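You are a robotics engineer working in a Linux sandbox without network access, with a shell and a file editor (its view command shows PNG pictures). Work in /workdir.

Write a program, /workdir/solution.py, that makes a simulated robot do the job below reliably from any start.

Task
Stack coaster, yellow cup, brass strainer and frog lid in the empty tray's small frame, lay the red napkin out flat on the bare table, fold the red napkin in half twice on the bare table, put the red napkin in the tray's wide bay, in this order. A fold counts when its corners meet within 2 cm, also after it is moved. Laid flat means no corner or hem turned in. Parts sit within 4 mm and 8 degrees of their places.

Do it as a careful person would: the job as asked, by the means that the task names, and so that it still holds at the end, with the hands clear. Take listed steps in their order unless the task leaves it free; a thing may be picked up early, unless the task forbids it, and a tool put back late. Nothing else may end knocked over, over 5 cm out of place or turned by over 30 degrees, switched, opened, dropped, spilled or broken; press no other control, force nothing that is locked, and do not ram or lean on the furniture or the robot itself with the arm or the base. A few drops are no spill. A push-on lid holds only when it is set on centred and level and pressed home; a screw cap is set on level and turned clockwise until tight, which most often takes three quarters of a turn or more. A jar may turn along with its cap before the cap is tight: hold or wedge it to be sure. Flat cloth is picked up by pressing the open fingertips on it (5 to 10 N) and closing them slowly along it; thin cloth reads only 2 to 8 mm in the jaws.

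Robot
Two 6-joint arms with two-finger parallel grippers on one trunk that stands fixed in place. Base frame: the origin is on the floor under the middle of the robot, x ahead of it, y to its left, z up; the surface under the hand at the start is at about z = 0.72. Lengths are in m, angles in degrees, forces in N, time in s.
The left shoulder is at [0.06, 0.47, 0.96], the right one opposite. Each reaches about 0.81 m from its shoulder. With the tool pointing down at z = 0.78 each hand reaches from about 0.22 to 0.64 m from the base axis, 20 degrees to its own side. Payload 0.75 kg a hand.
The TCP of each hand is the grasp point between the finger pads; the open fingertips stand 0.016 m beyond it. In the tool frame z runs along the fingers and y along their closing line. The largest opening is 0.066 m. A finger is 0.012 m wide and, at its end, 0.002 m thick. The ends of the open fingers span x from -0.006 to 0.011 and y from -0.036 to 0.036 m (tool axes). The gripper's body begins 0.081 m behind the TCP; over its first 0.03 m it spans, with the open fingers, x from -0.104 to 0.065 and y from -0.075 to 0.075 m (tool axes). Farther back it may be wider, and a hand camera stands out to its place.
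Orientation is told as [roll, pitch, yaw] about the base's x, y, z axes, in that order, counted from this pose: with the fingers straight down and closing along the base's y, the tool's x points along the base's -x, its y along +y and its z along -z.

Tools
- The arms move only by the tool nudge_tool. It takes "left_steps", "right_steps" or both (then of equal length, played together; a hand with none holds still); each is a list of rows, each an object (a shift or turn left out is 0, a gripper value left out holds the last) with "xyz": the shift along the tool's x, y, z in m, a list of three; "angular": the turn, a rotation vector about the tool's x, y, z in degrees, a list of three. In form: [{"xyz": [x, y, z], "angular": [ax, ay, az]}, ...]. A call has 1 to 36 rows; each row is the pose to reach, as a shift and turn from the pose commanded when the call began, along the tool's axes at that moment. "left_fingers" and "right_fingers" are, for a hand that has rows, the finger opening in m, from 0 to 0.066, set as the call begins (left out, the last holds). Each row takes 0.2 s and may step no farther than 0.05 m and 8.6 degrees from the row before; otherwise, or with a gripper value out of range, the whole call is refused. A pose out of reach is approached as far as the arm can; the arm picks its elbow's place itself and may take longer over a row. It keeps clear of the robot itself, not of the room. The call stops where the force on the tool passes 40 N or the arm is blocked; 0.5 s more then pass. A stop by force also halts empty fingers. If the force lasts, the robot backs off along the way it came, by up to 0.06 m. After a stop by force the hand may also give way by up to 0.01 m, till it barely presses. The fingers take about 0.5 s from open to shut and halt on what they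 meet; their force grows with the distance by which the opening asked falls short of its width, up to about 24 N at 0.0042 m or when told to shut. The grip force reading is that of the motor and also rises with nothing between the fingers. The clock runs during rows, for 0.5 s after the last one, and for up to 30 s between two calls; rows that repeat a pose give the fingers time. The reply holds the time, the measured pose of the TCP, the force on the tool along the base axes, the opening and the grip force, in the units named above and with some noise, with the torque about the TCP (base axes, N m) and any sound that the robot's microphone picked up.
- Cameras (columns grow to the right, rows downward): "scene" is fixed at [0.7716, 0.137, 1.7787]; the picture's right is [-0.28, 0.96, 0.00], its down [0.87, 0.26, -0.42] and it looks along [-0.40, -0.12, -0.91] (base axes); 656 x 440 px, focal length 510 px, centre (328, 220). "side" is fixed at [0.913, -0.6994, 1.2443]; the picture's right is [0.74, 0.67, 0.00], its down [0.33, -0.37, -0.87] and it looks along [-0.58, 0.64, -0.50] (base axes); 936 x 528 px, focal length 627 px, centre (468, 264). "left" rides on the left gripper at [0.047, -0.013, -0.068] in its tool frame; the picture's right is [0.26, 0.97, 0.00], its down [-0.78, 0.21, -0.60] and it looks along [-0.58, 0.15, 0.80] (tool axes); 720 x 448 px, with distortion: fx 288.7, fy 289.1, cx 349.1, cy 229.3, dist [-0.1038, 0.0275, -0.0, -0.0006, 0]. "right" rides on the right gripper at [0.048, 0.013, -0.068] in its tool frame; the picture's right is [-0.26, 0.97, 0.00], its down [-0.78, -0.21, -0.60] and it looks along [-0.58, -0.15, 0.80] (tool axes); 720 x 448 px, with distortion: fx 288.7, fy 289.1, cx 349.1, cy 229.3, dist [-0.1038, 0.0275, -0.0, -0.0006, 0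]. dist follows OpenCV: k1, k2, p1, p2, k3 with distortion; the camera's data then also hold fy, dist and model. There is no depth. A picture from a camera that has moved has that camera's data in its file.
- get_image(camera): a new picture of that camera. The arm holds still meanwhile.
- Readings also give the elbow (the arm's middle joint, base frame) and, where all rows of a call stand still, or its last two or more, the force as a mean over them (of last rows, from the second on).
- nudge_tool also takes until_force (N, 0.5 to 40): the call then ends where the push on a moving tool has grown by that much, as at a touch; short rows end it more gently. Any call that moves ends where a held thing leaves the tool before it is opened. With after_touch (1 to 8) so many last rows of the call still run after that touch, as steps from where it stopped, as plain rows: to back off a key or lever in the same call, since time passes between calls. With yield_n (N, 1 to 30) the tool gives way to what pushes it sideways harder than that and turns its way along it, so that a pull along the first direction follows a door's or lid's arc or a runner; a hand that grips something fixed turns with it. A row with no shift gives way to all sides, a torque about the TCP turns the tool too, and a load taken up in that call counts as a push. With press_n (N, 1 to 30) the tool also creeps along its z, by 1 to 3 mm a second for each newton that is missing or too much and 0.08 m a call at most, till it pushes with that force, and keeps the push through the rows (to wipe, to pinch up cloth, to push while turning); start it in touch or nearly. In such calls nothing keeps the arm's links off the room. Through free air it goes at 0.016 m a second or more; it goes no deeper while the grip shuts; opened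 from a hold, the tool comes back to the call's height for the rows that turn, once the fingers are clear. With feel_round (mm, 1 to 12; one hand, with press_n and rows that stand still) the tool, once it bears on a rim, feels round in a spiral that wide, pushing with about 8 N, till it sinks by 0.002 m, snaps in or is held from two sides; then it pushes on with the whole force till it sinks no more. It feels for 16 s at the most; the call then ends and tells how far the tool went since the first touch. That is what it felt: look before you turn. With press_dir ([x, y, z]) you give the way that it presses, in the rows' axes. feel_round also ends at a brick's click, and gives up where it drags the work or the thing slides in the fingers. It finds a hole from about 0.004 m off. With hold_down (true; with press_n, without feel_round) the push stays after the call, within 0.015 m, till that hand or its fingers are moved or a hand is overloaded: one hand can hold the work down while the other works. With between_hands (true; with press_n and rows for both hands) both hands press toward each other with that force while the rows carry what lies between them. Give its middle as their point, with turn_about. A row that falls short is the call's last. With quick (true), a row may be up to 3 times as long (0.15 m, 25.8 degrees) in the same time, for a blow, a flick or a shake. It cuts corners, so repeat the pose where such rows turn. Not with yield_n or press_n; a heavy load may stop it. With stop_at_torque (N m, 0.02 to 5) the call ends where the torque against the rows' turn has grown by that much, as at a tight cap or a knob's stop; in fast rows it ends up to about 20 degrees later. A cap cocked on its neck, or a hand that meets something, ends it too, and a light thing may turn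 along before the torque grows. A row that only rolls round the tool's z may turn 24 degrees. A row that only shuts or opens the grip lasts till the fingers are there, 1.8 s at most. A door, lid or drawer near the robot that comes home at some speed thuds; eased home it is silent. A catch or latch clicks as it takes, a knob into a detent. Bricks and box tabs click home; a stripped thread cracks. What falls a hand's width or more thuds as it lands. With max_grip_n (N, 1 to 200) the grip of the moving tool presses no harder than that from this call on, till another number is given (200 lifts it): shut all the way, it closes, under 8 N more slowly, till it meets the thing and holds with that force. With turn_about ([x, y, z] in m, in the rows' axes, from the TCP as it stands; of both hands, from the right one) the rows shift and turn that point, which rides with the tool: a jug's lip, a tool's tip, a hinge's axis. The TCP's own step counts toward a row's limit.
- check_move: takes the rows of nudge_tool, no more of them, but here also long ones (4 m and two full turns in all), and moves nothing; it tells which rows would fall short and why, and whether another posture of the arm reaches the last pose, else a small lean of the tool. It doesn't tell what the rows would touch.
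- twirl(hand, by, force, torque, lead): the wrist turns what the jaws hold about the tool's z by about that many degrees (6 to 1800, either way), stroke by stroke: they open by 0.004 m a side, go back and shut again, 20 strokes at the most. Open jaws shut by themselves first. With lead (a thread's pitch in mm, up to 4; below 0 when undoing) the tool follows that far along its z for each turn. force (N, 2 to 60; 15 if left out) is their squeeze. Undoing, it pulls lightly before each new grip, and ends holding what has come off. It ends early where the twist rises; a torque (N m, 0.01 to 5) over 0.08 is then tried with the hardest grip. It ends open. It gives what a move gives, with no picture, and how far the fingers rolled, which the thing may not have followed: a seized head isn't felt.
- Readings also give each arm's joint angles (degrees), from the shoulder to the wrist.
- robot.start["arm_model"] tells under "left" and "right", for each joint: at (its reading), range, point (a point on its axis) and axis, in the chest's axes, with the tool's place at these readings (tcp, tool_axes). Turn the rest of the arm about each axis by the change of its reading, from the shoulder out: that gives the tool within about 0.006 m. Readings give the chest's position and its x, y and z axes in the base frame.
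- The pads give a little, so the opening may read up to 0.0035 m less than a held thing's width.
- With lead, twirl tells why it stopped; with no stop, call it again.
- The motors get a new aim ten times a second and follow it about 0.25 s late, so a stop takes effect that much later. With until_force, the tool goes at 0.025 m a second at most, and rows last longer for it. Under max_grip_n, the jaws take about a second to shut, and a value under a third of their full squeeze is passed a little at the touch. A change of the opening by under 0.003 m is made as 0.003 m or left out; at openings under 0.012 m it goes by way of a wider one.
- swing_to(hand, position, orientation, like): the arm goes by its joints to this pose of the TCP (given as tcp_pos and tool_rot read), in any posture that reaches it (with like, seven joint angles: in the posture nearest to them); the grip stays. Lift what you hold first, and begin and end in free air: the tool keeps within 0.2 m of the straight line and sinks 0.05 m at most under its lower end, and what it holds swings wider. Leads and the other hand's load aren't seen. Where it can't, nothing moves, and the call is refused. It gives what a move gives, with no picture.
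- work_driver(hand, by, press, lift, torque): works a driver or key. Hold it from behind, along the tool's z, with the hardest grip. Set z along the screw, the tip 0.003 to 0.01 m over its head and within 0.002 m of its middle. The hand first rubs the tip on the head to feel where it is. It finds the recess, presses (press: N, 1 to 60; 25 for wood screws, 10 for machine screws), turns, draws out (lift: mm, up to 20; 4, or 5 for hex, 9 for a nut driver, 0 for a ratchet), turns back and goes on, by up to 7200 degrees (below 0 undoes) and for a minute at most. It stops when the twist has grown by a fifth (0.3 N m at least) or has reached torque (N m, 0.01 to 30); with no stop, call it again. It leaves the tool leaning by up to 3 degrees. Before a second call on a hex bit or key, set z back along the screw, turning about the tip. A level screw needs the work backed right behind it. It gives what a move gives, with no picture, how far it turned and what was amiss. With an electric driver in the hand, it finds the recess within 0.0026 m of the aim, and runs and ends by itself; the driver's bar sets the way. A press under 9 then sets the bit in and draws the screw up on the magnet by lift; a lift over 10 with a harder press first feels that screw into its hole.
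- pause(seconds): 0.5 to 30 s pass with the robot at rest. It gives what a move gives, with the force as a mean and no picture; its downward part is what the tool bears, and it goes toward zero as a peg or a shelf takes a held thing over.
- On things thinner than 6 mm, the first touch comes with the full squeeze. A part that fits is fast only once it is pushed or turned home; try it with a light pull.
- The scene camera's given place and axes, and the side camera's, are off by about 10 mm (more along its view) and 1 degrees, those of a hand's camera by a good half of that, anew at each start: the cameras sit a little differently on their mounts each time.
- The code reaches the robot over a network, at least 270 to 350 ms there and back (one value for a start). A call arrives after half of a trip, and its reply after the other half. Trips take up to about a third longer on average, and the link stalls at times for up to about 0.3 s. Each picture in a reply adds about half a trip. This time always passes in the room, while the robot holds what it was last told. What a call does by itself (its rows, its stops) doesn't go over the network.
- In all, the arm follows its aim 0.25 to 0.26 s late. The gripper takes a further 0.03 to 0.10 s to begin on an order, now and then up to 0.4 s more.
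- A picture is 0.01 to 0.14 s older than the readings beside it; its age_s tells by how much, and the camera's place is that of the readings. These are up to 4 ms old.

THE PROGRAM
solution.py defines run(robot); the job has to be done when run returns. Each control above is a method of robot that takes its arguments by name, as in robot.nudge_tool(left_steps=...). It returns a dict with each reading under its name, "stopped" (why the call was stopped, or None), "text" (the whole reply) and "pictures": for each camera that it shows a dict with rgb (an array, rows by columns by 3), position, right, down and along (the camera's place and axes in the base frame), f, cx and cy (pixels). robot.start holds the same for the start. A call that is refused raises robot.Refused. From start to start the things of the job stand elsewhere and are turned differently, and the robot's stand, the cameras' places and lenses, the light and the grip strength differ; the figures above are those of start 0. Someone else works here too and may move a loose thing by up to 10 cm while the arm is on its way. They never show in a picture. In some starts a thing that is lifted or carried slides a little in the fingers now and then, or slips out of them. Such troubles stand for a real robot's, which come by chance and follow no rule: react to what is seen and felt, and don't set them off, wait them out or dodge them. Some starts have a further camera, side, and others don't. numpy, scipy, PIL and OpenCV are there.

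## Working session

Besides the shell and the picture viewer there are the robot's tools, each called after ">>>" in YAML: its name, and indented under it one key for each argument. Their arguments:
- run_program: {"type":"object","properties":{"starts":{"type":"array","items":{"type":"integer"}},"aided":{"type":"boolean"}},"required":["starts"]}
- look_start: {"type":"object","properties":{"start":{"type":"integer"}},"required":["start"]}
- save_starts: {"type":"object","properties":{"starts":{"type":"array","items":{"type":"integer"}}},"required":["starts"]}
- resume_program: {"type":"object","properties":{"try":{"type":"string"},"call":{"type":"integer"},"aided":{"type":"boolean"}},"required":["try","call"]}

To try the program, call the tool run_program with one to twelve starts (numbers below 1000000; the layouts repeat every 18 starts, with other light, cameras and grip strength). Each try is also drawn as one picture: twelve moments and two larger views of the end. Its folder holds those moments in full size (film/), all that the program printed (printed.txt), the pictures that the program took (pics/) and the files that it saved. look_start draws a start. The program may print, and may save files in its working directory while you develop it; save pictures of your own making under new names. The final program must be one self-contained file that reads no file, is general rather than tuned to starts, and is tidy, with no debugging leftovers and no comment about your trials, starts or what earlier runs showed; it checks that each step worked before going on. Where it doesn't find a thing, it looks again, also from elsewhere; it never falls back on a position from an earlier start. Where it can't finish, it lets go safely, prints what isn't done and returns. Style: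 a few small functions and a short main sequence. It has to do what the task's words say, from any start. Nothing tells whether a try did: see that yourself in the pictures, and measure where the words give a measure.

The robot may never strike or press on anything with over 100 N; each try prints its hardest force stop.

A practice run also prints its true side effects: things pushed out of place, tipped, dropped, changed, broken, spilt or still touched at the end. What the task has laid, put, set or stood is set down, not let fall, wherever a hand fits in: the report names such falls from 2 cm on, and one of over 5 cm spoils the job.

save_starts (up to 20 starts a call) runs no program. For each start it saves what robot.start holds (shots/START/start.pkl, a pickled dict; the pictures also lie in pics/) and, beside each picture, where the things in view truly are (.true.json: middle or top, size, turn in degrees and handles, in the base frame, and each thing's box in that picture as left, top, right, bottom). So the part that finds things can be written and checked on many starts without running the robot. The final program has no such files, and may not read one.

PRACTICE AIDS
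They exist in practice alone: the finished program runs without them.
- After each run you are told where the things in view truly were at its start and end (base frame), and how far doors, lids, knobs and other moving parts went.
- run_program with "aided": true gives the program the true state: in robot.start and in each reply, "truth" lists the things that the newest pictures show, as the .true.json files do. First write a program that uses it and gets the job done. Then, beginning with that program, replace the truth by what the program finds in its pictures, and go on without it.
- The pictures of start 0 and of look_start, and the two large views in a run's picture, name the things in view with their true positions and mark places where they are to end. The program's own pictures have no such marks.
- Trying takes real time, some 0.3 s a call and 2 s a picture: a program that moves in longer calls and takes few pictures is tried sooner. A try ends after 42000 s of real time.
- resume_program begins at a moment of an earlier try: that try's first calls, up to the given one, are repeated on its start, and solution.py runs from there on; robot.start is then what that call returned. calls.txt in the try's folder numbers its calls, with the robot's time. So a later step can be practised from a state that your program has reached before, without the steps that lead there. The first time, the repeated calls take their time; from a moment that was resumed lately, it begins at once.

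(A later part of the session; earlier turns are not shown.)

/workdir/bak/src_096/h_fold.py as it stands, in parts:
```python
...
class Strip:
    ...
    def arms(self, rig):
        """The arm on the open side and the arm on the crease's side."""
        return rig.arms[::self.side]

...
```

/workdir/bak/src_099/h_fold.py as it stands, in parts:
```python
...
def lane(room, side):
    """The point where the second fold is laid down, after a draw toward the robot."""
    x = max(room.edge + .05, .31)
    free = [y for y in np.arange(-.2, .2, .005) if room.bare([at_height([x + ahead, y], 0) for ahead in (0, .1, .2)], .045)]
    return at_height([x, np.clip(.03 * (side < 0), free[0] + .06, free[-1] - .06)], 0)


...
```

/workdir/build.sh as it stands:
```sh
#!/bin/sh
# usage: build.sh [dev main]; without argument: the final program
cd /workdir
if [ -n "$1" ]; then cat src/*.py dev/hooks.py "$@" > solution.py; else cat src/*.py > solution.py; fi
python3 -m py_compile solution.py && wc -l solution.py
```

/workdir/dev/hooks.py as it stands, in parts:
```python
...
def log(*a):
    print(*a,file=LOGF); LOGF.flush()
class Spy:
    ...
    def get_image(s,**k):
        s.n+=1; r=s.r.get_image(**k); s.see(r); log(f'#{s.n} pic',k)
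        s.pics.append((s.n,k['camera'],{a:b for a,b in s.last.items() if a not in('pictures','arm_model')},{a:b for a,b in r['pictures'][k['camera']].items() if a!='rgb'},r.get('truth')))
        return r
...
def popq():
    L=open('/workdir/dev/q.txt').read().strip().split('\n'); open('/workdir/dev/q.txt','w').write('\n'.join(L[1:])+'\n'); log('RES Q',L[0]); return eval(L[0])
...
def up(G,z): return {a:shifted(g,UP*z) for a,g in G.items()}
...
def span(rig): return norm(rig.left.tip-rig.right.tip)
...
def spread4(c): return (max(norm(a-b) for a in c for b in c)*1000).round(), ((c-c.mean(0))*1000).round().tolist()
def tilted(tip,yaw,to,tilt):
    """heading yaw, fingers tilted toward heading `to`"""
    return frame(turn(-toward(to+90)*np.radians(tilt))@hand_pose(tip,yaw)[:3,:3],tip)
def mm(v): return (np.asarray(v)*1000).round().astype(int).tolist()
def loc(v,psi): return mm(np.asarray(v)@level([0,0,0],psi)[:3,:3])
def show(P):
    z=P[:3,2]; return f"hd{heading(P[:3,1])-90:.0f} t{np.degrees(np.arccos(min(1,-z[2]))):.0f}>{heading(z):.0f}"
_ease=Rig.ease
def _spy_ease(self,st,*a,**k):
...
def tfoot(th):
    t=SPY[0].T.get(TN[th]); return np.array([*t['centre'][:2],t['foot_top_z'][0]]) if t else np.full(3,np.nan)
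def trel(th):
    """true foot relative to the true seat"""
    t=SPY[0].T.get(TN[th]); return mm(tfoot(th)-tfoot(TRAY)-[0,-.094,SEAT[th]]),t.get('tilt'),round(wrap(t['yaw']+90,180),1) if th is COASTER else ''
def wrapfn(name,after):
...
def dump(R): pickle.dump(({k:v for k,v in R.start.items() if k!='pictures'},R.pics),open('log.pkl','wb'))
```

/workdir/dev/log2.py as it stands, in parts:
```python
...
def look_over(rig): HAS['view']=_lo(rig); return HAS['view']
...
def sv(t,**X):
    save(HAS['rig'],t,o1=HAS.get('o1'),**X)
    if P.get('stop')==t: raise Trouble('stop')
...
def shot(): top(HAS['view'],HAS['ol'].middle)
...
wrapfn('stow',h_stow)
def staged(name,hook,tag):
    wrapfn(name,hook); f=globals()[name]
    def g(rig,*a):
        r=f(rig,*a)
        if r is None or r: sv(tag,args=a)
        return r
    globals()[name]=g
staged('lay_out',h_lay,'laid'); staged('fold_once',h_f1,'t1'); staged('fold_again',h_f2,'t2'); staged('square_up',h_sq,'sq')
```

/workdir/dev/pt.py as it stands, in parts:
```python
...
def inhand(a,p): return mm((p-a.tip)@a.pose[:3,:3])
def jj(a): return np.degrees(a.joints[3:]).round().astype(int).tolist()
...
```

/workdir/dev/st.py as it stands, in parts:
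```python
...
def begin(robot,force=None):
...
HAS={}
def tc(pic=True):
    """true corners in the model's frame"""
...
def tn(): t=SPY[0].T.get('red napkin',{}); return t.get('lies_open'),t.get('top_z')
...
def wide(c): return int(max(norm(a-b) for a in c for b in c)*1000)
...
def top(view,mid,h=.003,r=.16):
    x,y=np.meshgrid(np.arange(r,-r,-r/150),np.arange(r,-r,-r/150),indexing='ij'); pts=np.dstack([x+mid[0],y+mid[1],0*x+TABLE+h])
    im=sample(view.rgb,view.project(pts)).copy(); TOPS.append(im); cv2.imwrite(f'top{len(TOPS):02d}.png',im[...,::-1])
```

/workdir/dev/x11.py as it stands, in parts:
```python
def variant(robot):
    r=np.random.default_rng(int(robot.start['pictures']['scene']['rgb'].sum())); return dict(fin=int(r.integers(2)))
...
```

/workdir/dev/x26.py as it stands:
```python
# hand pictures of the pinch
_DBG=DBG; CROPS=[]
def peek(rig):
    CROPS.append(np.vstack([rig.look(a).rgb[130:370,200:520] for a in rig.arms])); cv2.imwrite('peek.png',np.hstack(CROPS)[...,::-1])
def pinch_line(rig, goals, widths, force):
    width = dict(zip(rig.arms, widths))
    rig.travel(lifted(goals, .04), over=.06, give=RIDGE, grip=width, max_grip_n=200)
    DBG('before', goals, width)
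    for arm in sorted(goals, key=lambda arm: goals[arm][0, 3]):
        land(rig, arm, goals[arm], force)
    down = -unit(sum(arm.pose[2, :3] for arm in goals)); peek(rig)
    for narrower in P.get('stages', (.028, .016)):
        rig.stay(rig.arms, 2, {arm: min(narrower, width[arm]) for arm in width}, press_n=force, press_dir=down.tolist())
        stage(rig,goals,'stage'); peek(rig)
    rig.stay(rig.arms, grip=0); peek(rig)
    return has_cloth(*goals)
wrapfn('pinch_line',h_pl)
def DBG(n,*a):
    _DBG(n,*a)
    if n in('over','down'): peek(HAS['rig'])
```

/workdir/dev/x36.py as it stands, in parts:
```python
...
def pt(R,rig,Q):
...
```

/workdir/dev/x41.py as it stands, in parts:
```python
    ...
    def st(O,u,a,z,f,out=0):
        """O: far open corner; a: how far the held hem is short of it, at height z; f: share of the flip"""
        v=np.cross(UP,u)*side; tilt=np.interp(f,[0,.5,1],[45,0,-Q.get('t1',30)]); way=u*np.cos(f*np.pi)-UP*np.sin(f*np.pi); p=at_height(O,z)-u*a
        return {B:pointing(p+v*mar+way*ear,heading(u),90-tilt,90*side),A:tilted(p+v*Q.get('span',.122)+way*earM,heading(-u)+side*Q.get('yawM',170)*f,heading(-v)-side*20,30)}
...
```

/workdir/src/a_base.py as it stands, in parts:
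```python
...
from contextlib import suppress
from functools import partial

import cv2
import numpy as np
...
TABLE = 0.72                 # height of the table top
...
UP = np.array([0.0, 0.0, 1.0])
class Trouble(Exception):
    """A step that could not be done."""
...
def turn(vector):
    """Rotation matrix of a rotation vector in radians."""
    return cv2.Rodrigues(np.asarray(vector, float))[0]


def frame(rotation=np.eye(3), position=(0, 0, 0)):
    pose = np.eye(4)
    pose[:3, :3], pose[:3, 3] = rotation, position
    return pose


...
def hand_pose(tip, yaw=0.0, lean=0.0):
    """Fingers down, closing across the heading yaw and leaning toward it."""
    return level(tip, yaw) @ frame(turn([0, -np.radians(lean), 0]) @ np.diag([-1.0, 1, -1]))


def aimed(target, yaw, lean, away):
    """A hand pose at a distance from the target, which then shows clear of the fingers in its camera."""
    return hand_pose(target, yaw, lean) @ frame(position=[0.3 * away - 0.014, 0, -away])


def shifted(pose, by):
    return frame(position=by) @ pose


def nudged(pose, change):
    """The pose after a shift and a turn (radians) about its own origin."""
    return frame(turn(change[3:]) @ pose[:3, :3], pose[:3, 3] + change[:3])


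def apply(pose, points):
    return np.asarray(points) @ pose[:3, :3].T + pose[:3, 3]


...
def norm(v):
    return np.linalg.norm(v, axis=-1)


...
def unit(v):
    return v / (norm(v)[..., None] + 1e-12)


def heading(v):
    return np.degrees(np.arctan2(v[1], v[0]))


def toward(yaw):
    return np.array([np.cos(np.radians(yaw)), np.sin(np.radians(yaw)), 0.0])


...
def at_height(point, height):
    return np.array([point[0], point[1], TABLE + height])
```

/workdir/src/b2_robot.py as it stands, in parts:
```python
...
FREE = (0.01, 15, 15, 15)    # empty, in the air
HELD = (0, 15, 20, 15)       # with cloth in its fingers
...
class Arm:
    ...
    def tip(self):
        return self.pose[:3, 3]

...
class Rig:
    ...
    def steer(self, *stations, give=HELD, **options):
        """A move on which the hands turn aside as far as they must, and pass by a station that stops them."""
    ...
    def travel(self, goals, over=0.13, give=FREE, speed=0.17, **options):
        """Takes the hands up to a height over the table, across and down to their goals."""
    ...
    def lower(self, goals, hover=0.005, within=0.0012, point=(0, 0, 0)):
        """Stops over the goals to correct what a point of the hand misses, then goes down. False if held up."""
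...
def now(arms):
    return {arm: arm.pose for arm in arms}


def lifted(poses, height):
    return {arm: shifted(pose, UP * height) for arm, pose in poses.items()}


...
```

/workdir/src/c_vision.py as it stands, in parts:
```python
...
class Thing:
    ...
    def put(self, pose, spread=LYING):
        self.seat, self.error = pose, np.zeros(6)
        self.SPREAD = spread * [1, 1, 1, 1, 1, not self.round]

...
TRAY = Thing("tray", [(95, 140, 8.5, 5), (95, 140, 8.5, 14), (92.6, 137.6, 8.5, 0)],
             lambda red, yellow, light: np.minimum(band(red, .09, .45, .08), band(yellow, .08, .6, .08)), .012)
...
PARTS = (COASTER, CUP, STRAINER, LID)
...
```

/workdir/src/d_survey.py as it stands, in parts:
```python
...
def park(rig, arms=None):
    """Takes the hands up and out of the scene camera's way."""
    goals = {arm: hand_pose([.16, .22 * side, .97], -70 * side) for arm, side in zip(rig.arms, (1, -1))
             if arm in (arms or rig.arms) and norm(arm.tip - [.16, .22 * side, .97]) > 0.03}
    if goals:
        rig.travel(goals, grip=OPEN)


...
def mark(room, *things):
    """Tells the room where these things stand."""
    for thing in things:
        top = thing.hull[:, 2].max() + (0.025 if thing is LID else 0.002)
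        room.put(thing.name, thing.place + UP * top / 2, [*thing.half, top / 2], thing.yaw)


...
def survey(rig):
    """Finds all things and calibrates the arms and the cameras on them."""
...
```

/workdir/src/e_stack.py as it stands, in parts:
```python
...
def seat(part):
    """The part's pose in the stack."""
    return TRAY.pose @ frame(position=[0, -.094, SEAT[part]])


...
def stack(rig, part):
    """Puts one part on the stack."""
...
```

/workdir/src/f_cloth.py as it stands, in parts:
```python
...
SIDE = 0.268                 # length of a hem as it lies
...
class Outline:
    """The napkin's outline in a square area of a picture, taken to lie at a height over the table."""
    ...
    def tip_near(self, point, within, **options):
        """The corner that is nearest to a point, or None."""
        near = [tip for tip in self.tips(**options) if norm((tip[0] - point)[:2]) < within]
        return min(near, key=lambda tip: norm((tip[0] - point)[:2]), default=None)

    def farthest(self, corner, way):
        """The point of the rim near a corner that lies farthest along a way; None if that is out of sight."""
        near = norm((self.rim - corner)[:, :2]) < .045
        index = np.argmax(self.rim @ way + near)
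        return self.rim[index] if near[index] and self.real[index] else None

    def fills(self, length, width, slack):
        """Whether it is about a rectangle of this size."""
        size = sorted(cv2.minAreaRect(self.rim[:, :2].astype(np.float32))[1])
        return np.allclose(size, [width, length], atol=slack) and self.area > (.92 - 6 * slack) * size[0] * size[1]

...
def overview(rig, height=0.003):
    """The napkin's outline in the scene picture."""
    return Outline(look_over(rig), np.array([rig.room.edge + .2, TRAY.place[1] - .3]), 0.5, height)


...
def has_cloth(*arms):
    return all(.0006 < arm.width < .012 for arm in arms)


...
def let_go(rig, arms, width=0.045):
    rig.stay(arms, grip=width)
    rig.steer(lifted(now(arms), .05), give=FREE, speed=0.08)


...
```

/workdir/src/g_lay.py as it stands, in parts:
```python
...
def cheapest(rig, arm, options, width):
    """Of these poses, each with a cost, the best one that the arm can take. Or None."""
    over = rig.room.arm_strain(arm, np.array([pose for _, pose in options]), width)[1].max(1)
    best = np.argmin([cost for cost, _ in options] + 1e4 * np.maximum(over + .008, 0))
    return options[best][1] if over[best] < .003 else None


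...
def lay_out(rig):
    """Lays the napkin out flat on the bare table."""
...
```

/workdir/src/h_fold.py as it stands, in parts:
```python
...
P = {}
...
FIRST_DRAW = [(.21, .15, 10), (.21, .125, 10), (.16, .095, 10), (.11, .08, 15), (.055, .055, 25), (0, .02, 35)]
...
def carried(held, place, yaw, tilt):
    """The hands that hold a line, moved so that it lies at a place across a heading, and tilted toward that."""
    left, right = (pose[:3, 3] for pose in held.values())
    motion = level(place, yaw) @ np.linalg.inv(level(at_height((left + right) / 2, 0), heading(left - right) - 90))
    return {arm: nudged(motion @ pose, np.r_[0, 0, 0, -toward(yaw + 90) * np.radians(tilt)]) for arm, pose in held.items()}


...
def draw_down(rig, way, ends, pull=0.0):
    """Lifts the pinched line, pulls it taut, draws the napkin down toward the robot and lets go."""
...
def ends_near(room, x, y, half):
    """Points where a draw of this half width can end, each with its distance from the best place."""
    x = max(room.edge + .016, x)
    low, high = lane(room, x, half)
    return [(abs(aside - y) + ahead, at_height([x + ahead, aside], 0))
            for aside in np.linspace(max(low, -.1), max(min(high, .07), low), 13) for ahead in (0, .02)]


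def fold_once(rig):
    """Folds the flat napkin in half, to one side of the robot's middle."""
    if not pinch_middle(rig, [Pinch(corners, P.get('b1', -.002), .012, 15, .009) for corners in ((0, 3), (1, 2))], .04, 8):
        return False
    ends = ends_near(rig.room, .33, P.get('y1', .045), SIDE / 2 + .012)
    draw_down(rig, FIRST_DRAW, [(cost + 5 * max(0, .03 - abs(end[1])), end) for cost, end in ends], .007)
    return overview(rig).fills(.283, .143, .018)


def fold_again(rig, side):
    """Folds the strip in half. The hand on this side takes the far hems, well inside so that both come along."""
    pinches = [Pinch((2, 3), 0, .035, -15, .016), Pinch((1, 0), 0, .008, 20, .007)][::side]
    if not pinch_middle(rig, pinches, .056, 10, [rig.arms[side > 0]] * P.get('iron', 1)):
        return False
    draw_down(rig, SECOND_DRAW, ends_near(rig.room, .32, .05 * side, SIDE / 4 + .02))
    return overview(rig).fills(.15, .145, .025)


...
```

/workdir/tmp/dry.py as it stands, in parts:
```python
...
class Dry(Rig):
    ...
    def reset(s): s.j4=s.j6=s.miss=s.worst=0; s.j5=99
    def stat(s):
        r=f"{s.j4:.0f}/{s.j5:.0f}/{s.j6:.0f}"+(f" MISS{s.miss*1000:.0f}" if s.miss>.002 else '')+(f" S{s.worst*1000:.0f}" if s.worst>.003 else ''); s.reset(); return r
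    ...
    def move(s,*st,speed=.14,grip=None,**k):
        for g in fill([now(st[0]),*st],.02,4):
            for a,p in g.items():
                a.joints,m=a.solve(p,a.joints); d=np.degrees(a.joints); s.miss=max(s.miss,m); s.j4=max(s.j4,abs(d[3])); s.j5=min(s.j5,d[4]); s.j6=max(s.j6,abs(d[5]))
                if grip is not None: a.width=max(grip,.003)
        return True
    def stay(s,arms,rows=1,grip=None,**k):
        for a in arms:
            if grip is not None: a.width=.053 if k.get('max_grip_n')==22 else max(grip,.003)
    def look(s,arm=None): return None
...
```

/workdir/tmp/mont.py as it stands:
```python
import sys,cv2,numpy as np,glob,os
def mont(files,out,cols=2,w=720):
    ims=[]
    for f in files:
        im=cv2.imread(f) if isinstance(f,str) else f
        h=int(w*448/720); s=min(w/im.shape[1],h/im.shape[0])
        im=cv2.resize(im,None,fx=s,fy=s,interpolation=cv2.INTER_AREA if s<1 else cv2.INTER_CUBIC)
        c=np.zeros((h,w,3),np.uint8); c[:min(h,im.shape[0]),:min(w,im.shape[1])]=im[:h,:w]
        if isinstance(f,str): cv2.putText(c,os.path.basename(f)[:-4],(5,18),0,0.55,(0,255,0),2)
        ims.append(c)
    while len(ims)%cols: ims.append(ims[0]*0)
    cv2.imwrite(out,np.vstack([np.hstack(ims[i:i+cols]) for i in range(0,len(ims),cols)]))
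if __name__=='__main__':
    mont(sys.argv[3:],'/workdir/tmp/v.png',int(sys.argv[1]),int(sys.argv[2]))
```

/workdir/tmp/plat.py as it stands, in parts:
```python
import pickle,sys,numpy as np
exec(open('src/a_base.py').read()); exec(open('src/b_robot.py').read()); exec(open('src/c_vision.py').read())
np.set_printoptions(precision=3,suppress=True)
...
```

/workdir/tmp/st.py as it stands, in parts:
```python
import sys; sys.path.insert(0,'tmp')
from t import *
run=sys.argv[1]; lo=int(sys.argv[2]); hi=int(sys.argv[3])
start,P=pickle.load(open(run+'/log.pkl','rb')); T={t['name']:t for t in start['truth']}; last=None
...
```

View /workdir/tmp/v.png

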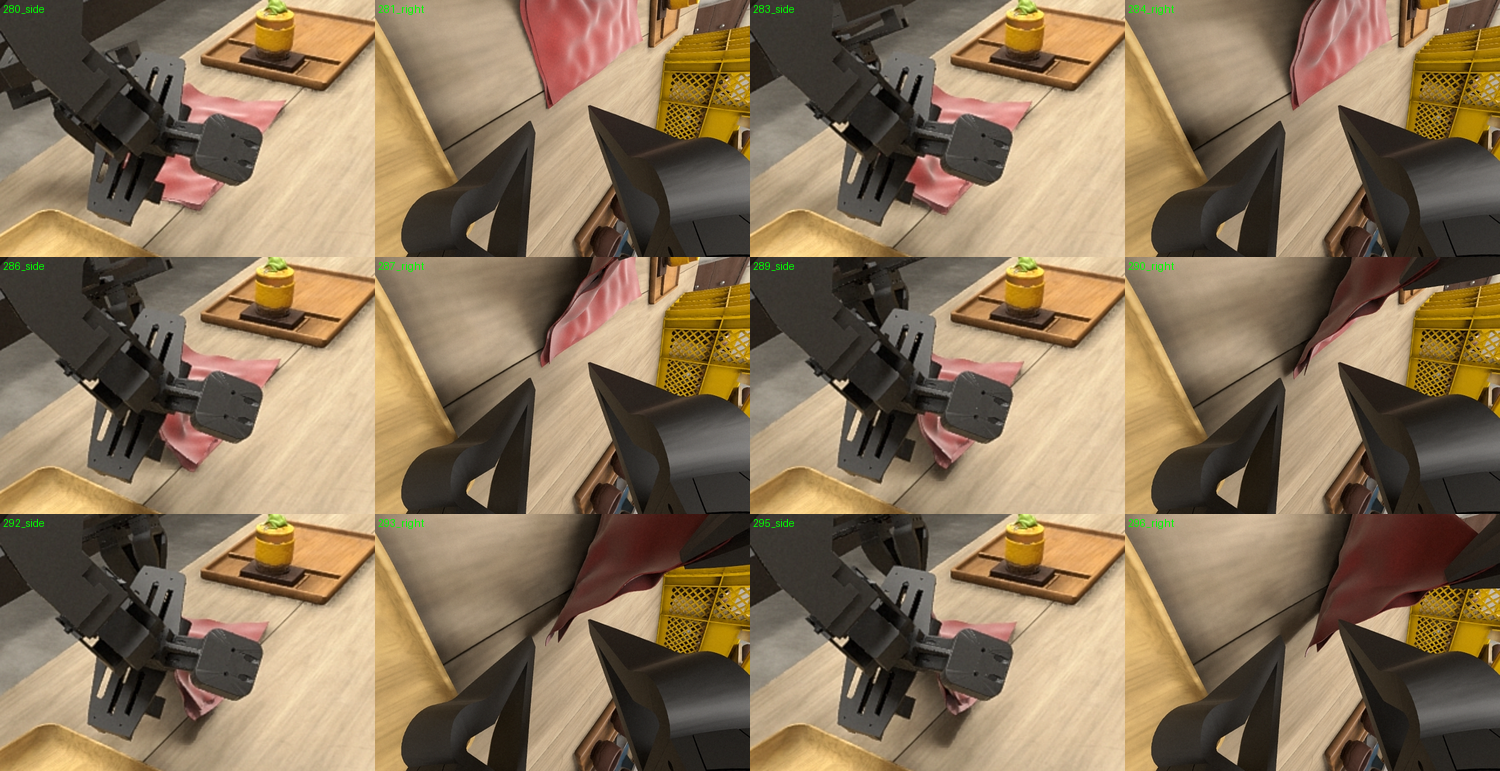

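```bash
cd /workdir
cp -r src bak/src_192
python3 - <<'E'
import re
s=open('src/a_base.py').read()
s=s.replace('''def apply(pose, points):''','''def tilted(pose, yaw, tilt):
    """The hand with its fingers swung toward a heading."""
    return nudged(pose, np.r_[0, 0, 0, -toward(yaw + 90) * np.radians(tilt)])


def apply(pose, points):''')
open('src/a_base.py','w').write(s)
s=open('src/h_fold.py').read()
s=s[:s.index('def fold_again')].rstrip()+'\n'
s=s.replace("nudged(motion @ pose, np.r_[0, 0, 0, -toward(yaw + 90) * np.radians(tilt)])","tilted(motion @ pose, yaw, tilt)")
s=re.sub(r'SECOND_DRAW = .*\n','',s)
s=s.replace('''    draw_down(rig, FIRST_DRAW, [(cost + 5 * max(0, .03 - abs(end[1])), end) for cost, end in ends], .007)''','''    draw_down(rig, FIRST_DRAW, ends, .007)''')
open('src/h_fold.py','w').write(s)
E
cat > src/h_turn.py <<'E'


# ---------------------------------------------------------------- the second fold, and stowing
# One hand lifts an end of the folded napkin by its crease, so that the open corner stands out in free air.
# The other hand takes all layers of that corner by their faces, which keeps them flat and in line.

BITE = np.array([.026, .02, 0])     # how far from the open corner its hand holds, in the axes of the end
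# Stations of the end that is turned over: distance from the other end, height, and share of the turn.
ARC = [(.21, .11, .3), (.17, .125, .4), (.135, .135, .5), (.1, .12, .62), (.065, .092, .72), (.035, .06, .82), (.012, .034, .92), (0, .018, 1)]


class End:
    """The right (side 1) or left end of the folded napkin. Its axes run into the cloth, to the crease and up."""

    def __init__(self, corner, yaw, side):
        self.corner, self.yaw, self.side = at_height(corner, 0), yaw, side
        self.axes = np.array([toward(yaw), toward(yaw + 90 * side), UP])

    def at(self, *offset):
        return self.corner + np.array(offset) @ self.axes

    def crease_hand(self, tip, share=0.0):
        """The hand that holds the crease, after a share of the turn."""
        return tilted(hand_pose(tip, self.yaw + self.side * (190 + 160 * share)), self.yaw - 110 * self.side, 30)

    def corner_hand(self, tip, tilt, slope=0.0):
        """The hand that holds the open corner, tilted into the cloth, with the hem rising at a slope."""
        pose = tilted(hand_pose(tip, self.yaw - 90 * self.side, 30), self.yaw, tilt)
        return tilted(pose, self.yaw + 90 * self.side, slope)


def pinch_crease(rig, arm, end, guess, width):
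    """Looks at the crease's end, sets one fingertip on the table beside it and shuts the other one onto it."""
    rig.travel({arm: aimed(guess, end.yaw + 180, 20, .09)}, grip=width, max_grip_n=200)
    outline = Outline(rig.look(arm), guess, .07, .006)
    rim = (outline.rim[outline.real & (norm(outline.rim - guess) < .06)] - end.corner) @ end.axes.T
    if not outline.tip_near(guess, .035, span=35, widest=140):
        return False
    along = rim[rim[:, 1] > rim[:, 1].max() - .025, 0].min()
    across = rim[rim[:, 0] < along + .04, 1].max()
    DBG('crease', end, along, across)
    options = []
    for lean in range(5, 46, 5):
        pose = tilted(hand_pose([0, 0, 0], end.yaw + 180, lean), end.yaw - 90 * end.side, P.get('tiltM', 25))
        tips = apply(pose, [[x, side * (width / 2 + .002), 0] for x in (-.006, .011) for side in (-1, 1)])
        options.append((lean, shifted(pose, end.at(along + P.get('along', .028), across + .008, .002) - tips[tips[:, 2].argmin()])))
    goal = cheapest(rig, arm, options, width)
    if goal is None:
        raise Trouble("cannot reach the napkin's crease")
    rig.steer({arm: shifted(goal, UP * .03)})
    rig.lower({arm: goal}, hover=.012, within=.003)
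    rig.move({arm: shifted(goal, -end.axes[1] * P.get('deep', .01))}, speed=0.04, free=False)
    rig.stay([arm], grip=0)
    return has_cloth(arm)


def raised_corner(view, end, holder, length):
    """Where the open corner stands out, from a picture and its distance from the hand that lifts it. Or None."""
    guess = end.at(-.012, 0, .025)
    seen = Outline(view, guess, .08, .025).farthest(guess, [-1, -.3, 0] @ end.axes)
    if seen is None:
        return None
    points = seen + np.outer(np.arange(-.05, .04, .001), unit(seen - view.pose[:3, 3]))
    return points[np.abs(norm(points - holder) - length).argmin()]


def take_end(rig, corners, side, width):
    """Takes an end of the folded napkin in both hands. Returns it, or None."""
    lifter, taker = rig.arms[::side]
    crease, corner = corners[[1, 2] if side > 0 else [0, 3]]
    end = End(corner, heading(side * np.array([1, -1, -1, 1]) @ corners), side)
    DBG('end', end)
    rig.travel({taker: end.corner_hand(end.at(-.05, .012, .085), 70, 55)}, grip=.06, max_grip_n=200)
    corner = Outline(rig.look(taker), corner, .07, .006).farthest(corner, [-1, -1, 0] @ end.axes)
    if corner is None or not pinch_crease(rig, lifter, end, crease, width):
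        return None
    foot, length = at_height(lifter.tip, 0), norm(lifter.tip - corner) + .002
    DBG('pinched', end, corner)
    end.span = (foot - corner) @ end.axes.T * [1, 1, 0]
    rig.steer(*[{lifter: end.crease_hand(foot + rise @ end.axes)} for rise in
                P.get('lifts', ([.004, -.006, .04], [.012, -.02, .075], [.022, -.05, .125]))], speed=0.06)
    corner = raised_corner(rig.look(taker), end, lifter.tip, length)
    DBG('raised', end, corner)
    if corner is None:
        return None
    slope = heading(((lifter.tip - corner) @ end.axes.T)[1:])
    goal = end.corner_hand(corner + BITE[0] * end.axes[0] + BITE[1] * unit(lifter.tip - corner - .02 * end.axes[0]), 70, slope)
    rig.steer({taker: goal @ frame(position=-UP * .05)}, give=(.001, 10, 10, 10), speed=0.06)
    rig.steer({taker: goal}, give=(.001, 10, 10, 10), speed=0.05)
    DBG('round', end, corner, goal)
    rig.stay([taker], grip=0)
    return end if has_cloth(*rig.arms) else None


def turn_over(rig, end, other):
    """Draws the strip along by its held end, turns that over like a page and lays it on the other end."""
    def hands(far, short, height, share):
        hem, ear = far - aim.axes[0] * short + UP * height, [np.cos(np.pi * share), 0, -np.sin(np.pi * share)] @ aim.axes
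        return {rig.left: aim.crease_hand(hem + aim.axes[1] * (end.span[1] + P.get('span', .008)) + ear * P.get('earM', .015), share),
                rig.right: aim.corner_hand(hem + aim.axes[1] * BITE[1] + ear * BITE[0], 60 - 85 * share)}

    x = other[0]
    aim = End([x, max(lane(rig.room, x - SIDE / 2, .01)[0] + SIDE / 2, P.get('ye', .02) + (x - .47) / 2)], 90, 1)
    far, start = aim.corner, aim.corner[1] - rig.right.tip[1]
    rig.steer(hands(far, start + .05, .075, .1), hands(far, start + .1, .1, .25), hands(far, *ARC[0]), give=(.002, 15, 20, 15), speed=0.07)
    for way in (ARC[1:5], ARC[5:6], ARC[6:]):
        seen = Outline(rig.look(rig.right), far, .09, .006).farthest(far, [1, -1, 0] @ aim.axes)
        DBG('far', aim, far, seen)
        far = far if seen is None else at_height(seen, 0)
        rig.steer(*[hands(far, *station) for station in way], give=(.002, 15, 20, 15), speed=0.06)
    DBG('far', aim, far, None)
    rig.stay([rig.left], grip=.024)
    rig.steer({rig.left: shifted(rig.left.pose, [-.025, 0, .04])}, give=FREE, speed=0.06)
    smooth_off(rig, rig.right, aim.axes[0])


def smooth_off(rig, arm, way):
    """Lets go of a corner that stands up between the fingers, and wipes it down along a way."""
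    rig.stay([arm], grip=P.get('op', .018))
    rig.steer({arm: shifted(arm.pose, way * P.get('wipe', .04) + UP * .004)}, speed=0.04)
    rig.steer(lifted(now([arm]), .07), give=FREE)


def fold_again(rig):
    """Folds the strip in half."""
    corners = overview(rig).corners()
    end = take_end(rig, corners, 1, .032)
    if not end:
        return False
    turn_over(rig, end, corners[3])
    return overview(rig).fills(.145, .14, .018)


def fold_napkin(rig):
    """Lays the napkin out and folds it twice; begins anew if a fold does not come out."""
    for attempt in range(P.get('tries', 3)):
        lay_out(rig)
        if fold_once(rig) and fold_again(rig):
            return
        let_go(rig, rig.arms)
    raise Trouble("the corners do not meet")


def stow(rig):
    """Lifts the folded napkin by its open corner and lays it down along the diagonal of the tray's wide bay."""
    def hand(back, height, yaw, lean):
        return {rig.left: TRAY.pose @ hand_pose(P.get('tip', [.04, -.004, 0]) + toward(135) * back + UP * height, yaw, lean)}

    end = take_end(rig, overview(rig).corners(), -1, P.get('wM', .05))
    if not end:
        raise Trouble("cannot pick up the folded napkin")
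    rig.steer({rig.left: end.corner_hand(end.at(.03, .01, .17), 15, 20)} | {rig.right: end.crease_hand(end.at(.04, .115, .13))}, speed=0.07)
    DBG('carry', 'both')
    rig.stay([rig.right], grip=.04)
    rig.steer({rig.right: shifted(rig.right.pose, [-.03, -.06, .04])}, give=FREE)
    park(rig, [rig.right])
    DBG('carry', 'alone')
    rig.steer({rig.left: end.corner_hand(end.at(.03, .03, .3), 0)})
    DBG('carry', 'up')
    rig.travel(hand(.17, .3, -135, 40), over=.3, give=HELD, speed=0.12)
    DBG('carry', 'over')
    for way in P.get('bay', [[(.19, .2, -135, 40)], [(.185, .16, -135, 40), (.15, .135, -130, 35)], [(.09, .1, -120, 30)], [(.035, .055, -105, 25), (0, .026, -90, 20)]]):
        rig.steer(*[hand(*station) for station in way], give=(.002, 15, 20, 15), speed=0.07)
        DBG('carry', 'lay')
    smooth_off(rig, rig.left, TRAY.pose[:3, 0])
    if not overview(rig).fills(.145, .14, .02):
        raise Trouble("the napkin has come unfolded")


def DBG(*a):
    pass
E
python3 - <<'E'
s=open('dev/log2.py').read()
i=s.index('def dfz'); j=s.index('def staged')
s=s[:i]+'''_DBG=DBG
def EU(end,p): return mm(np.asarray(p)@end.axes.T)
def O4(c): o=HAS['o1']; return c[[o[0],o[1],o[3],o[2]]]   # bottom to top in the packet
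def held_idx(end): return slice(2,4) if end.side>0 else slice(0,4)
def pics(rig,*arms):
    if P.get('pics',1):
        for a in arms: SPY[0].get_image(camera=a.side)
def DBG(n,*a):
    rig=HAS['rig']; _DBG(n,*a)
    if n=='end': end=a[0]; c=HAS['c0']=O4(tc()); log('RES end',end.side,mm(end.corner[:2]),round(end.yaw),EU(end,c-end.corner))
    if n=='crease': log('RES  crease',mm(a[1:]))
    if n=='pinched': end=a[0]; A=rig.arms[::end.side][0]; c=O4(tc()); log('RES  pinched',A.width,show(A.pose),EU(end,A.tip-end.corner),'seen',EU(end,a[1]-end.corner),'moved',EU(end,(c-HAS['c0'])[held_idx(end)]))
    if n=='raised':
        end=a[0]; A=rig.arms[::end.side][0]; c=O4(tc()); log('RES  raised',A.width,EU(end,A.tip-end.corner),'seen',a[1] is not None and EU(end,a[1]-end.corner),'true',EU(end,c[held_idx(end)]-end.corner),'far',EU(end,(c-HAS['c0'])[:2]))
    if n=='round': end=a[0]; B=rig.arms[::end.side][1]; c=O4(tc()); pics(rig,B); log('RES  round',show(B.pose),jj(B),EU(end,B.tip-a[2][:3,3]),'true',EU(end,c[held_idx(end)]-end.corner))
    if n=='far':
        aim,far,seen=a; c=O4(tc()); o=at_height(c[:2].mean(0),0); log('RES  far',EU(aim,o-aim.corner)[:2],'seen',seen is not None and EU(aim,seen-o)[:2],'c',EU(aim,c-o),'tip',EU(aim,rig.right.tip-o),[show(x.pose) for x in rig.arms],[x.width for x in rig.arms])
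    if n=='carry':
        c=O4(tc()); L=rig.left; log('RES  carry',a[0],L.width,show(L.pose),mm(L.tip-TRAY.place),[inhand(L,p) for p in c])
        if P.get('pics',1): SPY[0].get_image(camera='scene')
def h_take(r,rig,corners,side,w):
    B=rig.arms[::side][1]; c=O4(tc()); pics(rig,B); log('RES  taken',bool(r),[x.width for x in rig.arms],[inhand(B,p) for p in c[2 if side>0 else 0:]])
wrapfn('take_end',h_take)
def fin(c): c=O4(c); return f"3D {wide(c)} xy {wide(c*[1,1,0])} {mm(c-at_height(c.mean(0),0))}"
def h_f2(r,rig): log('RES F2',r,fin(tc())); shot()
def h_stow(r,rig):
    top(HAS['view'],apply(TRAY.pose,[0,.02,0]),.01); c=tc(); t=SPY[0].T['red napkin']; g=(TRAY.place-tfoot(TRAY))*[1,1,0]; bay=apply(TRAY.pose,[0,.044,0])
    b=(np.array(t['corners'])+g-bay)[:,:2]; log('RES STOW',fin(c),'box',mm(b.min(0)),mm(b.max(0)),tn())
'''+s[j:].replace("; staged('square_up',h_sq,'sq')","")
open('dev/log3.py','w').write(s)
E
cat > dev/x44.py <<'E'
def run(robot):
    P.update(popq() if robot.start['t']>1 else variant(robot)); log('RES P',P)
    R,rig,tag,X=begin(robot,P.get('force')); HAS.update(rig=rig,o1=X.get('o1'))
    try:
        if tag is None:
            survey(rig)
            for p in PARTS: stack(rig,p)
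            park(rig); rig.look(); log('RES final',[trel(p)[:2] for p in PARTS]); sv('stacked'); tag='stacked'
        if tag=='t1':
            if not fold_again(rig): raise Trouble('F2')
        elif tag not in('t2','c2'): fold_napkin(rig)
        try: stow(rig)
        finally: look_over(rig); h_stow(0,rig)
    except Trouble as e: log('RES Trouble',e); tc()
    except Exception: log('RES Error',traceback.format_exc()[-600:])
    dump(R)
E
cat > b.sh <<'E'
#!/bin/sh
cd /workdir; ./build.sh dev/st.py dev/pt.py dev/log3.py dev/var.py dev/x44.py "$@"
E
chmod +x b.sh; grep -n "def tilted" -A3 dev/hooks.py; sed -i 's/^def tilted(tip,yaw,to,tilt):/def tilted0(tip,yaw,to,tilt):/' dev/hooks.py; grep -n "^def \|^[A-Z]* *=" dev/hooks.py dev/st.py dev/pt.py | awk -F'[ (=]' '{print $2}' | sort | uniq > tmp/devnames; for n in $(cat tmp/devnames); do grep -l "^def $n(" src/*.py; done; cat tmp/dry.py | head -50
```

```text
107:def tilted(tip,yaw,to,tilt):
108-    """heading yaw, fingers tilted toward heading `to`"""
109-    return frame(turn(-toward(to+90)*np.radians(tilt))@hand_pose(tip,yaw)[:3,:3],tip)
110-def mm(v): return (np.asarray(v)*1000).round().astype(int).tolist()
import sys,os; sys.path.insert(0,'tmp')
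from lib import *
class Dry(Rig):
    def __init__(s,n):
        Rig.__init__(s,Fake(startof(n))); T=truth(n); s.reset()
        for k,th in NAMES.items():
            th.put(level([*T[k]['centre'][:2],TABLE],wrap(T[k]['yaw']+90,90 if th is DISH else 180)))
        mark(s.room,TRAY,DISH); s.room.edge=TRAY.place[0]-.128; s.room.put('crate',at_height(TRAY.place+[.344,.231,0],.155),[.203,.203,.158])
    def reset(s): s.j4=s.j6=s.miss=s.worst=0; s.j5=99
    def stat(s):
        r=f"{s.j4:.0f}/{s.j5:.0f}/{s.j6:.0f}"+(f" MISS{s.miss*1000:.0f}" if s.miss>.002 else '')+(f" S{s.worst*1000:.0f}" if s.worst>.003 else ''); s.reset(); return r
    def ease(s,*a,**k):
        e,w=Rig.ease(s,*a,**k); s.worst=max(s.worst,w)
        if w>.003 and not k.get('alone') and os.environ.get('V'):
            for i,g in enumerate(e):
                G={**now(s.arms),**g}; P={x:p[None] for x,p in G.items()}; W={x:x.width for x in G}; t=s.room.strain(P,W)[0]
                if t.max()>.003:
                    nb=len(Room.RADII); names=['span','near','bend','roll','wedge']+['table']*(nb-6)+[f'{b}{j}' for b in s.room.boxes for j in range(nb)]
                    names=[x.side[0]+':'+n for x in G for n in names]+[f'arms{j}' for j in range(nb)]
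                    print('   ',i,len(e),[(names[j],round(t[j]*1000)) for j in np.argsort(-t)[:3]],[(p[:3,3].round(3).tolist(),round(heading(p[:3,1])-90),round(np.degrees(np.arccos(-p[2,2]))),round(heading(p[:3,2]))) for p in G.values()])
        return e,w
    def move(s,*st,speed=.14,grip=None,**k):
        for g in fill([now(st[0]),*st],.02,4):
            for a,p in g.items():
                a.joints,m=a.solve(p,a.joints); d=np.degrees(a.joints); s.miss=max(s.miss,m); s.j4=max(s.j4,abs(d[3])); s.j5=min(s.j5,d[4]); s.j6=max(s.j6,abs(d[5]))
                if grip is not None: a.width=max(grip,.003)
        return True
    def stay(s,arms,rows=1,grip=None,**k):
        for a in arms:
            if grip is not None: a.width=.053 if k.get('max_grip_n')==22 else max(grip,.003)
    def look(s,arm=None): return None
def still_there(*a): return True
def in_hand(*a): pass
if __name__=='__main__':
  import lib; lib.still_there=still_there; lib.in_hand=in_hand
  for n in map(int,sys.argv[1:] or range(18)):
    r=Dry(n); o=[]
    try:
        park(r); tour(r); o.append('tour '+r.stat()); mark(r.room,*PARTS)
        for p in PARTS:
            del r.room.boxes[p.name]; c,*plan=plan_grip(r,p,p.pose,seat(p))
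            if c>=NO_WAY: o.append(p.name[:3]+' NOWAY'); p.put(seat(p))
            else: shift(r,p,seat(p),*plan); o.append(f"{p.name[:3]} {plan[0].side[0]}{plan[1]},{plan[2]:.0f},{plan[3]:.0f} "+r.stat())
            mark(r.room,p)
        park(r); r.reset()
        class O: middle=DISH.place
        lib.overview=lambda *a:O; draw_out(r,lay_site(r.room)); o.append('draw '+r.stat()+str(r.right.tip[:2].round(2)))
    except Trouble as e: o.append(str(e)+r.stat())
    print(n,' | '.join(o))grep: Unmatched [, [^, [:, [., or [=
```

```bash
cd /workdir && cat > tmp/dry3.py <<'E'
import sys,os; sys.path.insert(0,'tmp')
import lib
from dry import *
class FO:
    def __init__(s,view,mid,half,h=0):
        s.mid=mid; e=CUR['end']; t=np.arange(0,.06,.001)[:,None]; s.rim=np.vstack([mid+t*e.axes[0],mid-t*e.axes[1]]); s.real=np.ones(len(s.rim),bool)
    def tip_near(s,p,*a,**k): return (p,0)
    def farthest(s,p,w): return p
    def fills(s,*a): return True
CUR={}; OUT=[]
def dbg(n,*a):
    if n=='end': CUR['end']=a[0]
    elif n in('pinched','raised','round','far','carry'): OUT.append((a[0] if n=='carry' else n)[:3]+' '+CUR['r'].stat())
lib.Outline=FO; lib.DBG=dbg; lib.raised_corner=lambda v,end,h,l:end.at(-.008,-.003,.027)
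def rect(x0,x1,y0,y1): return np.array([[x0,y1,TABLE],[x0,y0,TABLE],[x1,y0,TABLE],[x1,y1,TABLE]])
lib.P.update(eval(os.environ.get('P','{}')))
for n in map(int,sys.argv[1:] or range(18)):
    r=CUR['r']=Dry(n); OUT.clear()
    for p in PARTS: p.put(seat(p)); mark(r.room,p)
    try:
        park(r); r.reset(); e=min(ends_near(r.room,.33,lib.P.get('y1',.045),SIDE/2+.012),key=lambda t:t[0])[1]; c=rect(e[0],e[0]+.138,e[1]-.138,e[1]+.138); OUT.append(str(e[:2]))
        end=take_end(r,c,1,.032); turn_over(r,end,c[3]); OUT.append('off '+r.stat()); y=r.right.tip[1]-.015; park(r); OUT.append('\n    y%.3f'%y); r.reset()
        class O:
            corners=lambda:rect(e[0],e[0]+.138,y-.138,y); fills=lambda *a:True
        lib.overview=lambda *a:O; stow(r); OUT.append('off '+r.stat())
    except Trouble as e: OUT.append(str(e)+r.stat())
    print(n,' | '.join(OUT))
E
V=1 python3 tmp/dry3.py 5 2>&1 | cut -c1-260; python3 tmp/dry3.py 2 9 11 12 17 | cut -c1-300
```

```text
    2 4 [('arms6', 8), ('arms21', 5), ('arms22', 4)] [([0.34, -0.003, 0.746], 65, 34, 16), ([0.448, -0.012, 0.741], 8, 31, -19)]
    3 4 [('arms24', 6), ('r:span', 6), ('arms6', 6)] [([0.34, 0.001, 0.742], 69, 34, 23), ([0.448, -0.006, 0.735], 8, 31, -19)]
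5 [0.33  0.043] | pin 82/48/39 | rai 32/46/8 | rou 90/43/7 | far 99/20/67 | far 57/18/127 | far 40/46/146 | no clear way for the arms0/99/0 S8
2 [0.373 0.046] | pin 76/46/42 | rai 29/47/10 | rou 82/44/15 | far 95/19/61 | far 49/18/123 | far 50/44/150 | no clear way for the arms0/99/0 S14
9 [ 0.33  -0.073] | cannot reach the napkin's crease74/38/31
11 [0.33  0.088] | pin 84/41/44 | rai 36/38/13 | rou 89/39/12 | far 95/18/52 | far 43/18/134 | far 54/41/157 | no clear way for the arms0/99/0 S20
12 [0.373 0.066] | pin 77/48/45 | rai 31/43/9 | rou 81/43/18 | far 93/18/55 | far 41/18/127 | no clear way for the arms0/99/0 S12
17 [0.33  0.047] | pin 83/47/39 | rai 32/45/9 | rou 90/42/7 | far 99/20/67 | far 57/18/127 | far 43/45/149 | no clear way for the arms0/99/0 S8
```

```bash
cd /workdir && python3 - <<'E'
s=open('src/h_turn.py').read()
s=s.replace("self.yaw - 110 * self.side, 30)","self.yaw - self.side * (115 + 25 * share), 30)")
s=s.replace("60 - 85 * share","60 - P.get('flip', 60) * share")
s=s.replace('''    for lean in range(5, 46, 5):
        pose = tilted(hand_pose([0, 0, 0], end.yaw + 180, lean), end.yaw - 90 * end.side, P.get('tiltM', 25))''','''    for lean, tilt in product(range(5, 46, 5), (25, 20, 15)):
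        pose = tilted(hand_pose([0, 0, 0], end.yaw + 180, lean), end.yaw - 90 * end.side, tilt)''').replace("options.append((lean, ","options.append((lean - 3 * tilt, ")
open('src/h_turn.py','w').write(s)
s=open('src/a_base.py').read()
s=s.replace("from functools import partial\n","from functools import partial\nfrom itertools import product\n"); open('src/a_base.py','w').write(s)
s=open('tmp/dry3.py').read()
s=s.replace("+CUR['r'].stat())","+CUR['r'].stat()+(str([show(x.pose) for x in CUR['r'].arms]) if os.environ.get('S') else ''))").replace("CUR={}","def show(P):\n    z=P[:3,2]; return f'hd{heading(P[:3,1])-90:.0f} t{np.degrees(np.arccos(min(1,-z[2]))):.0f}>{heading(z):.0f}'\nCUR={}")
open('tmp/dry3.py','w').write(s)
E
S=1 V=1 python3 tmp/dry3.py 5 2>&1 | cut -c1-900; python3 tmp/dry3.py 2 9 11 12 16 17 | cut -c1-300
```

```text
5 [0.33  0.043] | pin 82/48/39['hd-90 t25>-12', 'hd-66 t55>87'] | rai 31/42/8['hd-76 t30>-25', 'hd-66 t55>87'] | rou 90/43/7['hd-76 t30>-25', 'hd-66 t55>86'] | far 100/24/61['hd-38 t46>-44', 'hd-5 t42>65'] | far 81/18/120['hd33 t32>-43', 'hd0 t32>30'] | far 33/19/144['hd52 t33>-45', 'hd1 t29>25'] | far 41/18/163['hd84 t27>-47', 'hd-10 t23>26'] | off 22/19/162 | 
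    y0.017 | pin 84/37/49['hd66 t55>-87', 'hd-270 t25>12'] | rai 39/30/15['hd66 t55>-87', 'hd76 t30>25'] | rou 84/39/23['hd66 t55>-88', 'hd76 t30>25'] | bot 77/38/58['hd5 t19>-49', 'hd76 t30>25'] | alo 31/37/6['hd5 t19>-49', 'hd70 t0>129'] | up 31/65/65['hd-3 t38>-10', 'hd70 t0>129'] | ove 41/37/159['hd-135 t40>-135', 'hd70 t0>129'] | lay 13/97/162['hd-133 t39>-137', 'hd70 t0>129'] | lay 15/81/162['hd-130 t35>-131', 'hd70 t0>129'] | lay 22/69/156['hd-120 t30>-120', 'hd70 t0>129'] | lay 32/40/145['hd-90 t20>-90', 'hd70 t0>129'] | off 38/29/120
2 [0.373 0.046] | pin 76/46/42 | rai 28/43/11 | rou 82/44/15 | far 97/23/55 | far 77/18/111 | far 26/18/132 | far 40/18/162 | off 36/19/162 | 
    y0.039 | pin 77/43/49 | rai 32/34/11 | rou 76/44/29 | bot 71/41/54 | alo 27/39/5 | up 30/62/61 | ove 41/38/145 | lay 21/99/154 | lay 20/86/155 | lay 24/75/146 | lay 28/50/134 | off 26/39/103
9 [ 0.33  -0.073] | pin 74/19/33 | rai 43/19/24 | rou 86/50/5 | no clear way for the arms0/99/0 S27
11 [0.33  0.088] | pin 84/41/44 | rai 36/35/13 | rou 89/39/12 | far 96/21/50 | far 65/18/124 | far 49/18/158 | far 51/18/163 | off 40/19/162 | 
    y0.085 | pin 83/46/40 | rai 31/40/8 | rou 86/43/13 | bot 81/40/51 | alo 29/44/6 | up 26/61/60 | ove 37/45/159 | lay 13/97/162 | lay 15/81/162 | lay 22/69/156 | lay 32/40/145 | off 38/29/120
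12 [0.373 0.066] | pin 77/48/45 | rai 29/39/10 | rou 81/43/18 | far 96/22/49 | far 71/18/112 | far 32/18/137 | far 47/18/162 | off 43/19/162 | 
    y0.063 | pin 77/47/46 | rai 29/38/11 | rou 78/45/25 | bot 72/44/51 | alo 27/41/4 | up 27/66/58 | ove 39/42/151 | lay 17/99/159 | lay 17/90/160 | lay 22/78/150 | lay 26/52/138 | off 27/41/108
16 [ 0.33  -0.026] | pin 78/32/33 | rai 31/36/9 | rou 89/47/2 | far 105/21/92 S4 | far 84/18/120 | far 33/20/144 | far 44/18/164 S5 | off 40/19/162 | 
    y0.018 | pin 84/37/49 | rai 39/30/15 | rou 84/39/23 | bot 77/38/58 | alo 31/37/6 | up 31/65/65 | ove 41/37/138 | lay 26/87/149 | lay 28/69/152 | lay 34/56/143 | lay 41/30/132 | off 39/18/101
17 [0.33  0.047] | pin 83/47/39 | rai 31/41/9 | rou 90/42/7 | far 100/24/61 | far 81/18/120 | far 33/19/144 | far 41/18/163 | off 25/19/162 | 
    y0.017 | pin 84/37/49 | rai 39/30/15 | rou 84/39/24 | bot 77/38/58 | alo 31/37/6 | up 31/65/65 | ove 41/36/155 | lay 15/92/162 | lay 18/75/162 | lay 26/62/155 | lay 39/33/144 | off 48/22/124
```

```bash
cd /workdir && python3 - <<'E'
s=open('src/h_turn.py').read()
s=s.replace('''    far, start = aim.corner, aim.corner[1] - rig.right.tip[1]
    rig.steer(hands(far, start + .05, .075, .1), hands(far, start + .1, .1, .25), hands(far, *ARC[0]), give''','''    far, start = aim.corner, aim.corner[1] - rig.right.tip[1]
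    rig.steer(hands(far, min(start + .06, .21), .09, .15), hands(far, *ARC[0]), give''')
open('src/h_turn.py','w').write(s)
E
python3 tmp/dry3.py 9 16 | cut -c1-300; echo "dict()" > dev/q.txt; ./b.sh
```

```text
9 [ 0.33  -0.073] | pin 74/19/33 | rai 43/19/24 | rou 86/50/5 | far 104/25/62 | far 83/18/120 | far 33/20/144 | far 41/18/163 | off 22/19/162 | 
    y0.017 | pin 78/37/49 | rai 39/30/15 | no clear way for the arms0/99/0 S8
16 [ 0.33  -0.026] | pin 78/32/33 | rai 31/36/9 | rou 89/47/2 | far 103/26/62 | far 83/18/120 | far 33/20/144 | far 44/18/164 S5 | off 40/19/162 | 
    y0.018 | pin 84/37/49 | rai 39/30/15 | rou 84/39/23 | bot 77/38/58 | alo 31/37/6 | up 31/65/65 | ove 41/37/138 | lay 26/87/149 | lay 28/69/152 | lay 34/56/143 | lay 41/30/132 | off 39/18/101
2089 solution.py
```

>>> resume_program:
  try: "runs/167_start77"
  call: 225
  aided: true

```text
start 77: the program ran to its end; ended at 493 s after 45 calls; force stops 0; side effects: none; picture: runs/193_start77/film.png
truly, at the start (base frame, m): wooden coaster middle [0.535, 0.364, 0.728], turned 6.0 degrees; yellow guest cup middle [0.655, 0.22, 0.745], turned 102.0 degrees; brass strainer middle [0.438, 0.171, 0.736], turned 28.0 degrees; frog lid middle [0.332, 0.219, 0.737], turned -62.0 degrees; red napkin middle [0.416, -0.261, 0.738], its own corners [[0.35, -0.178, 0.749], [0.328, -0.314, 0.748], [0.483, -0.345, 0.725], [0.498, -0.195, 0.73]], 31% lying open; bare table top [0.493, 0.14, 0.72], turned -90.0 degrees; tray's wide bay top [0.385, 0.464, 0.726], turned -90.0 degrees; guest tray middle [0.385, 0.42, 0.728], turned -90.0 degrees; bamboo dish middle [0.419, -0.262, 0.731], turned -97.0 degrees; spare wooden slat middle [0.692, 0.485, 0.886], turned -90.0 degrees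; white tea cup middle [0.702, 0.558, 0.872], turned 145.0 degrees; purple-banded tea cup middle [0.665, 0.635, 0.876], turned 171.0 degrees; white-rimmed tasting cup middle [0.795, 0.253, 0.754], turned -160.0 degrees
truly, at the end (base frame, m): wooden coaster middle [0.385, 0.326, 0.734], turned 90.0 degrees; yellow guest cup middle [0.386, 0.325, 0.765], turned 50.0 degrees; brass strainer middle [0.385, 0.324, 0.784], turned 41.0 degrees; frog lid middle [0.385, 0.323, 0.811], turned -25.0 degrees; red napkin middle [0.451, -0.031, 0.725], its own corners [[0.504, 0.026, 0.721], [0.494, 0.021, 0.721], [0.536, 0.036, 0.721], [0.533, 0.041, 0.721]], 31% lying open; bare table top [0.493, 0.14, 0.72], turned -90.0 degrees; tray's wide bay top [0.385, 0.464, 0.726], turned -90.0 degrees; bamboo dish middle [0.419, -0.262, 0.731], turned -97.0 degrees; guest tray middle [0.385, 0.42, 0.728], turned -90.0 degrees
```

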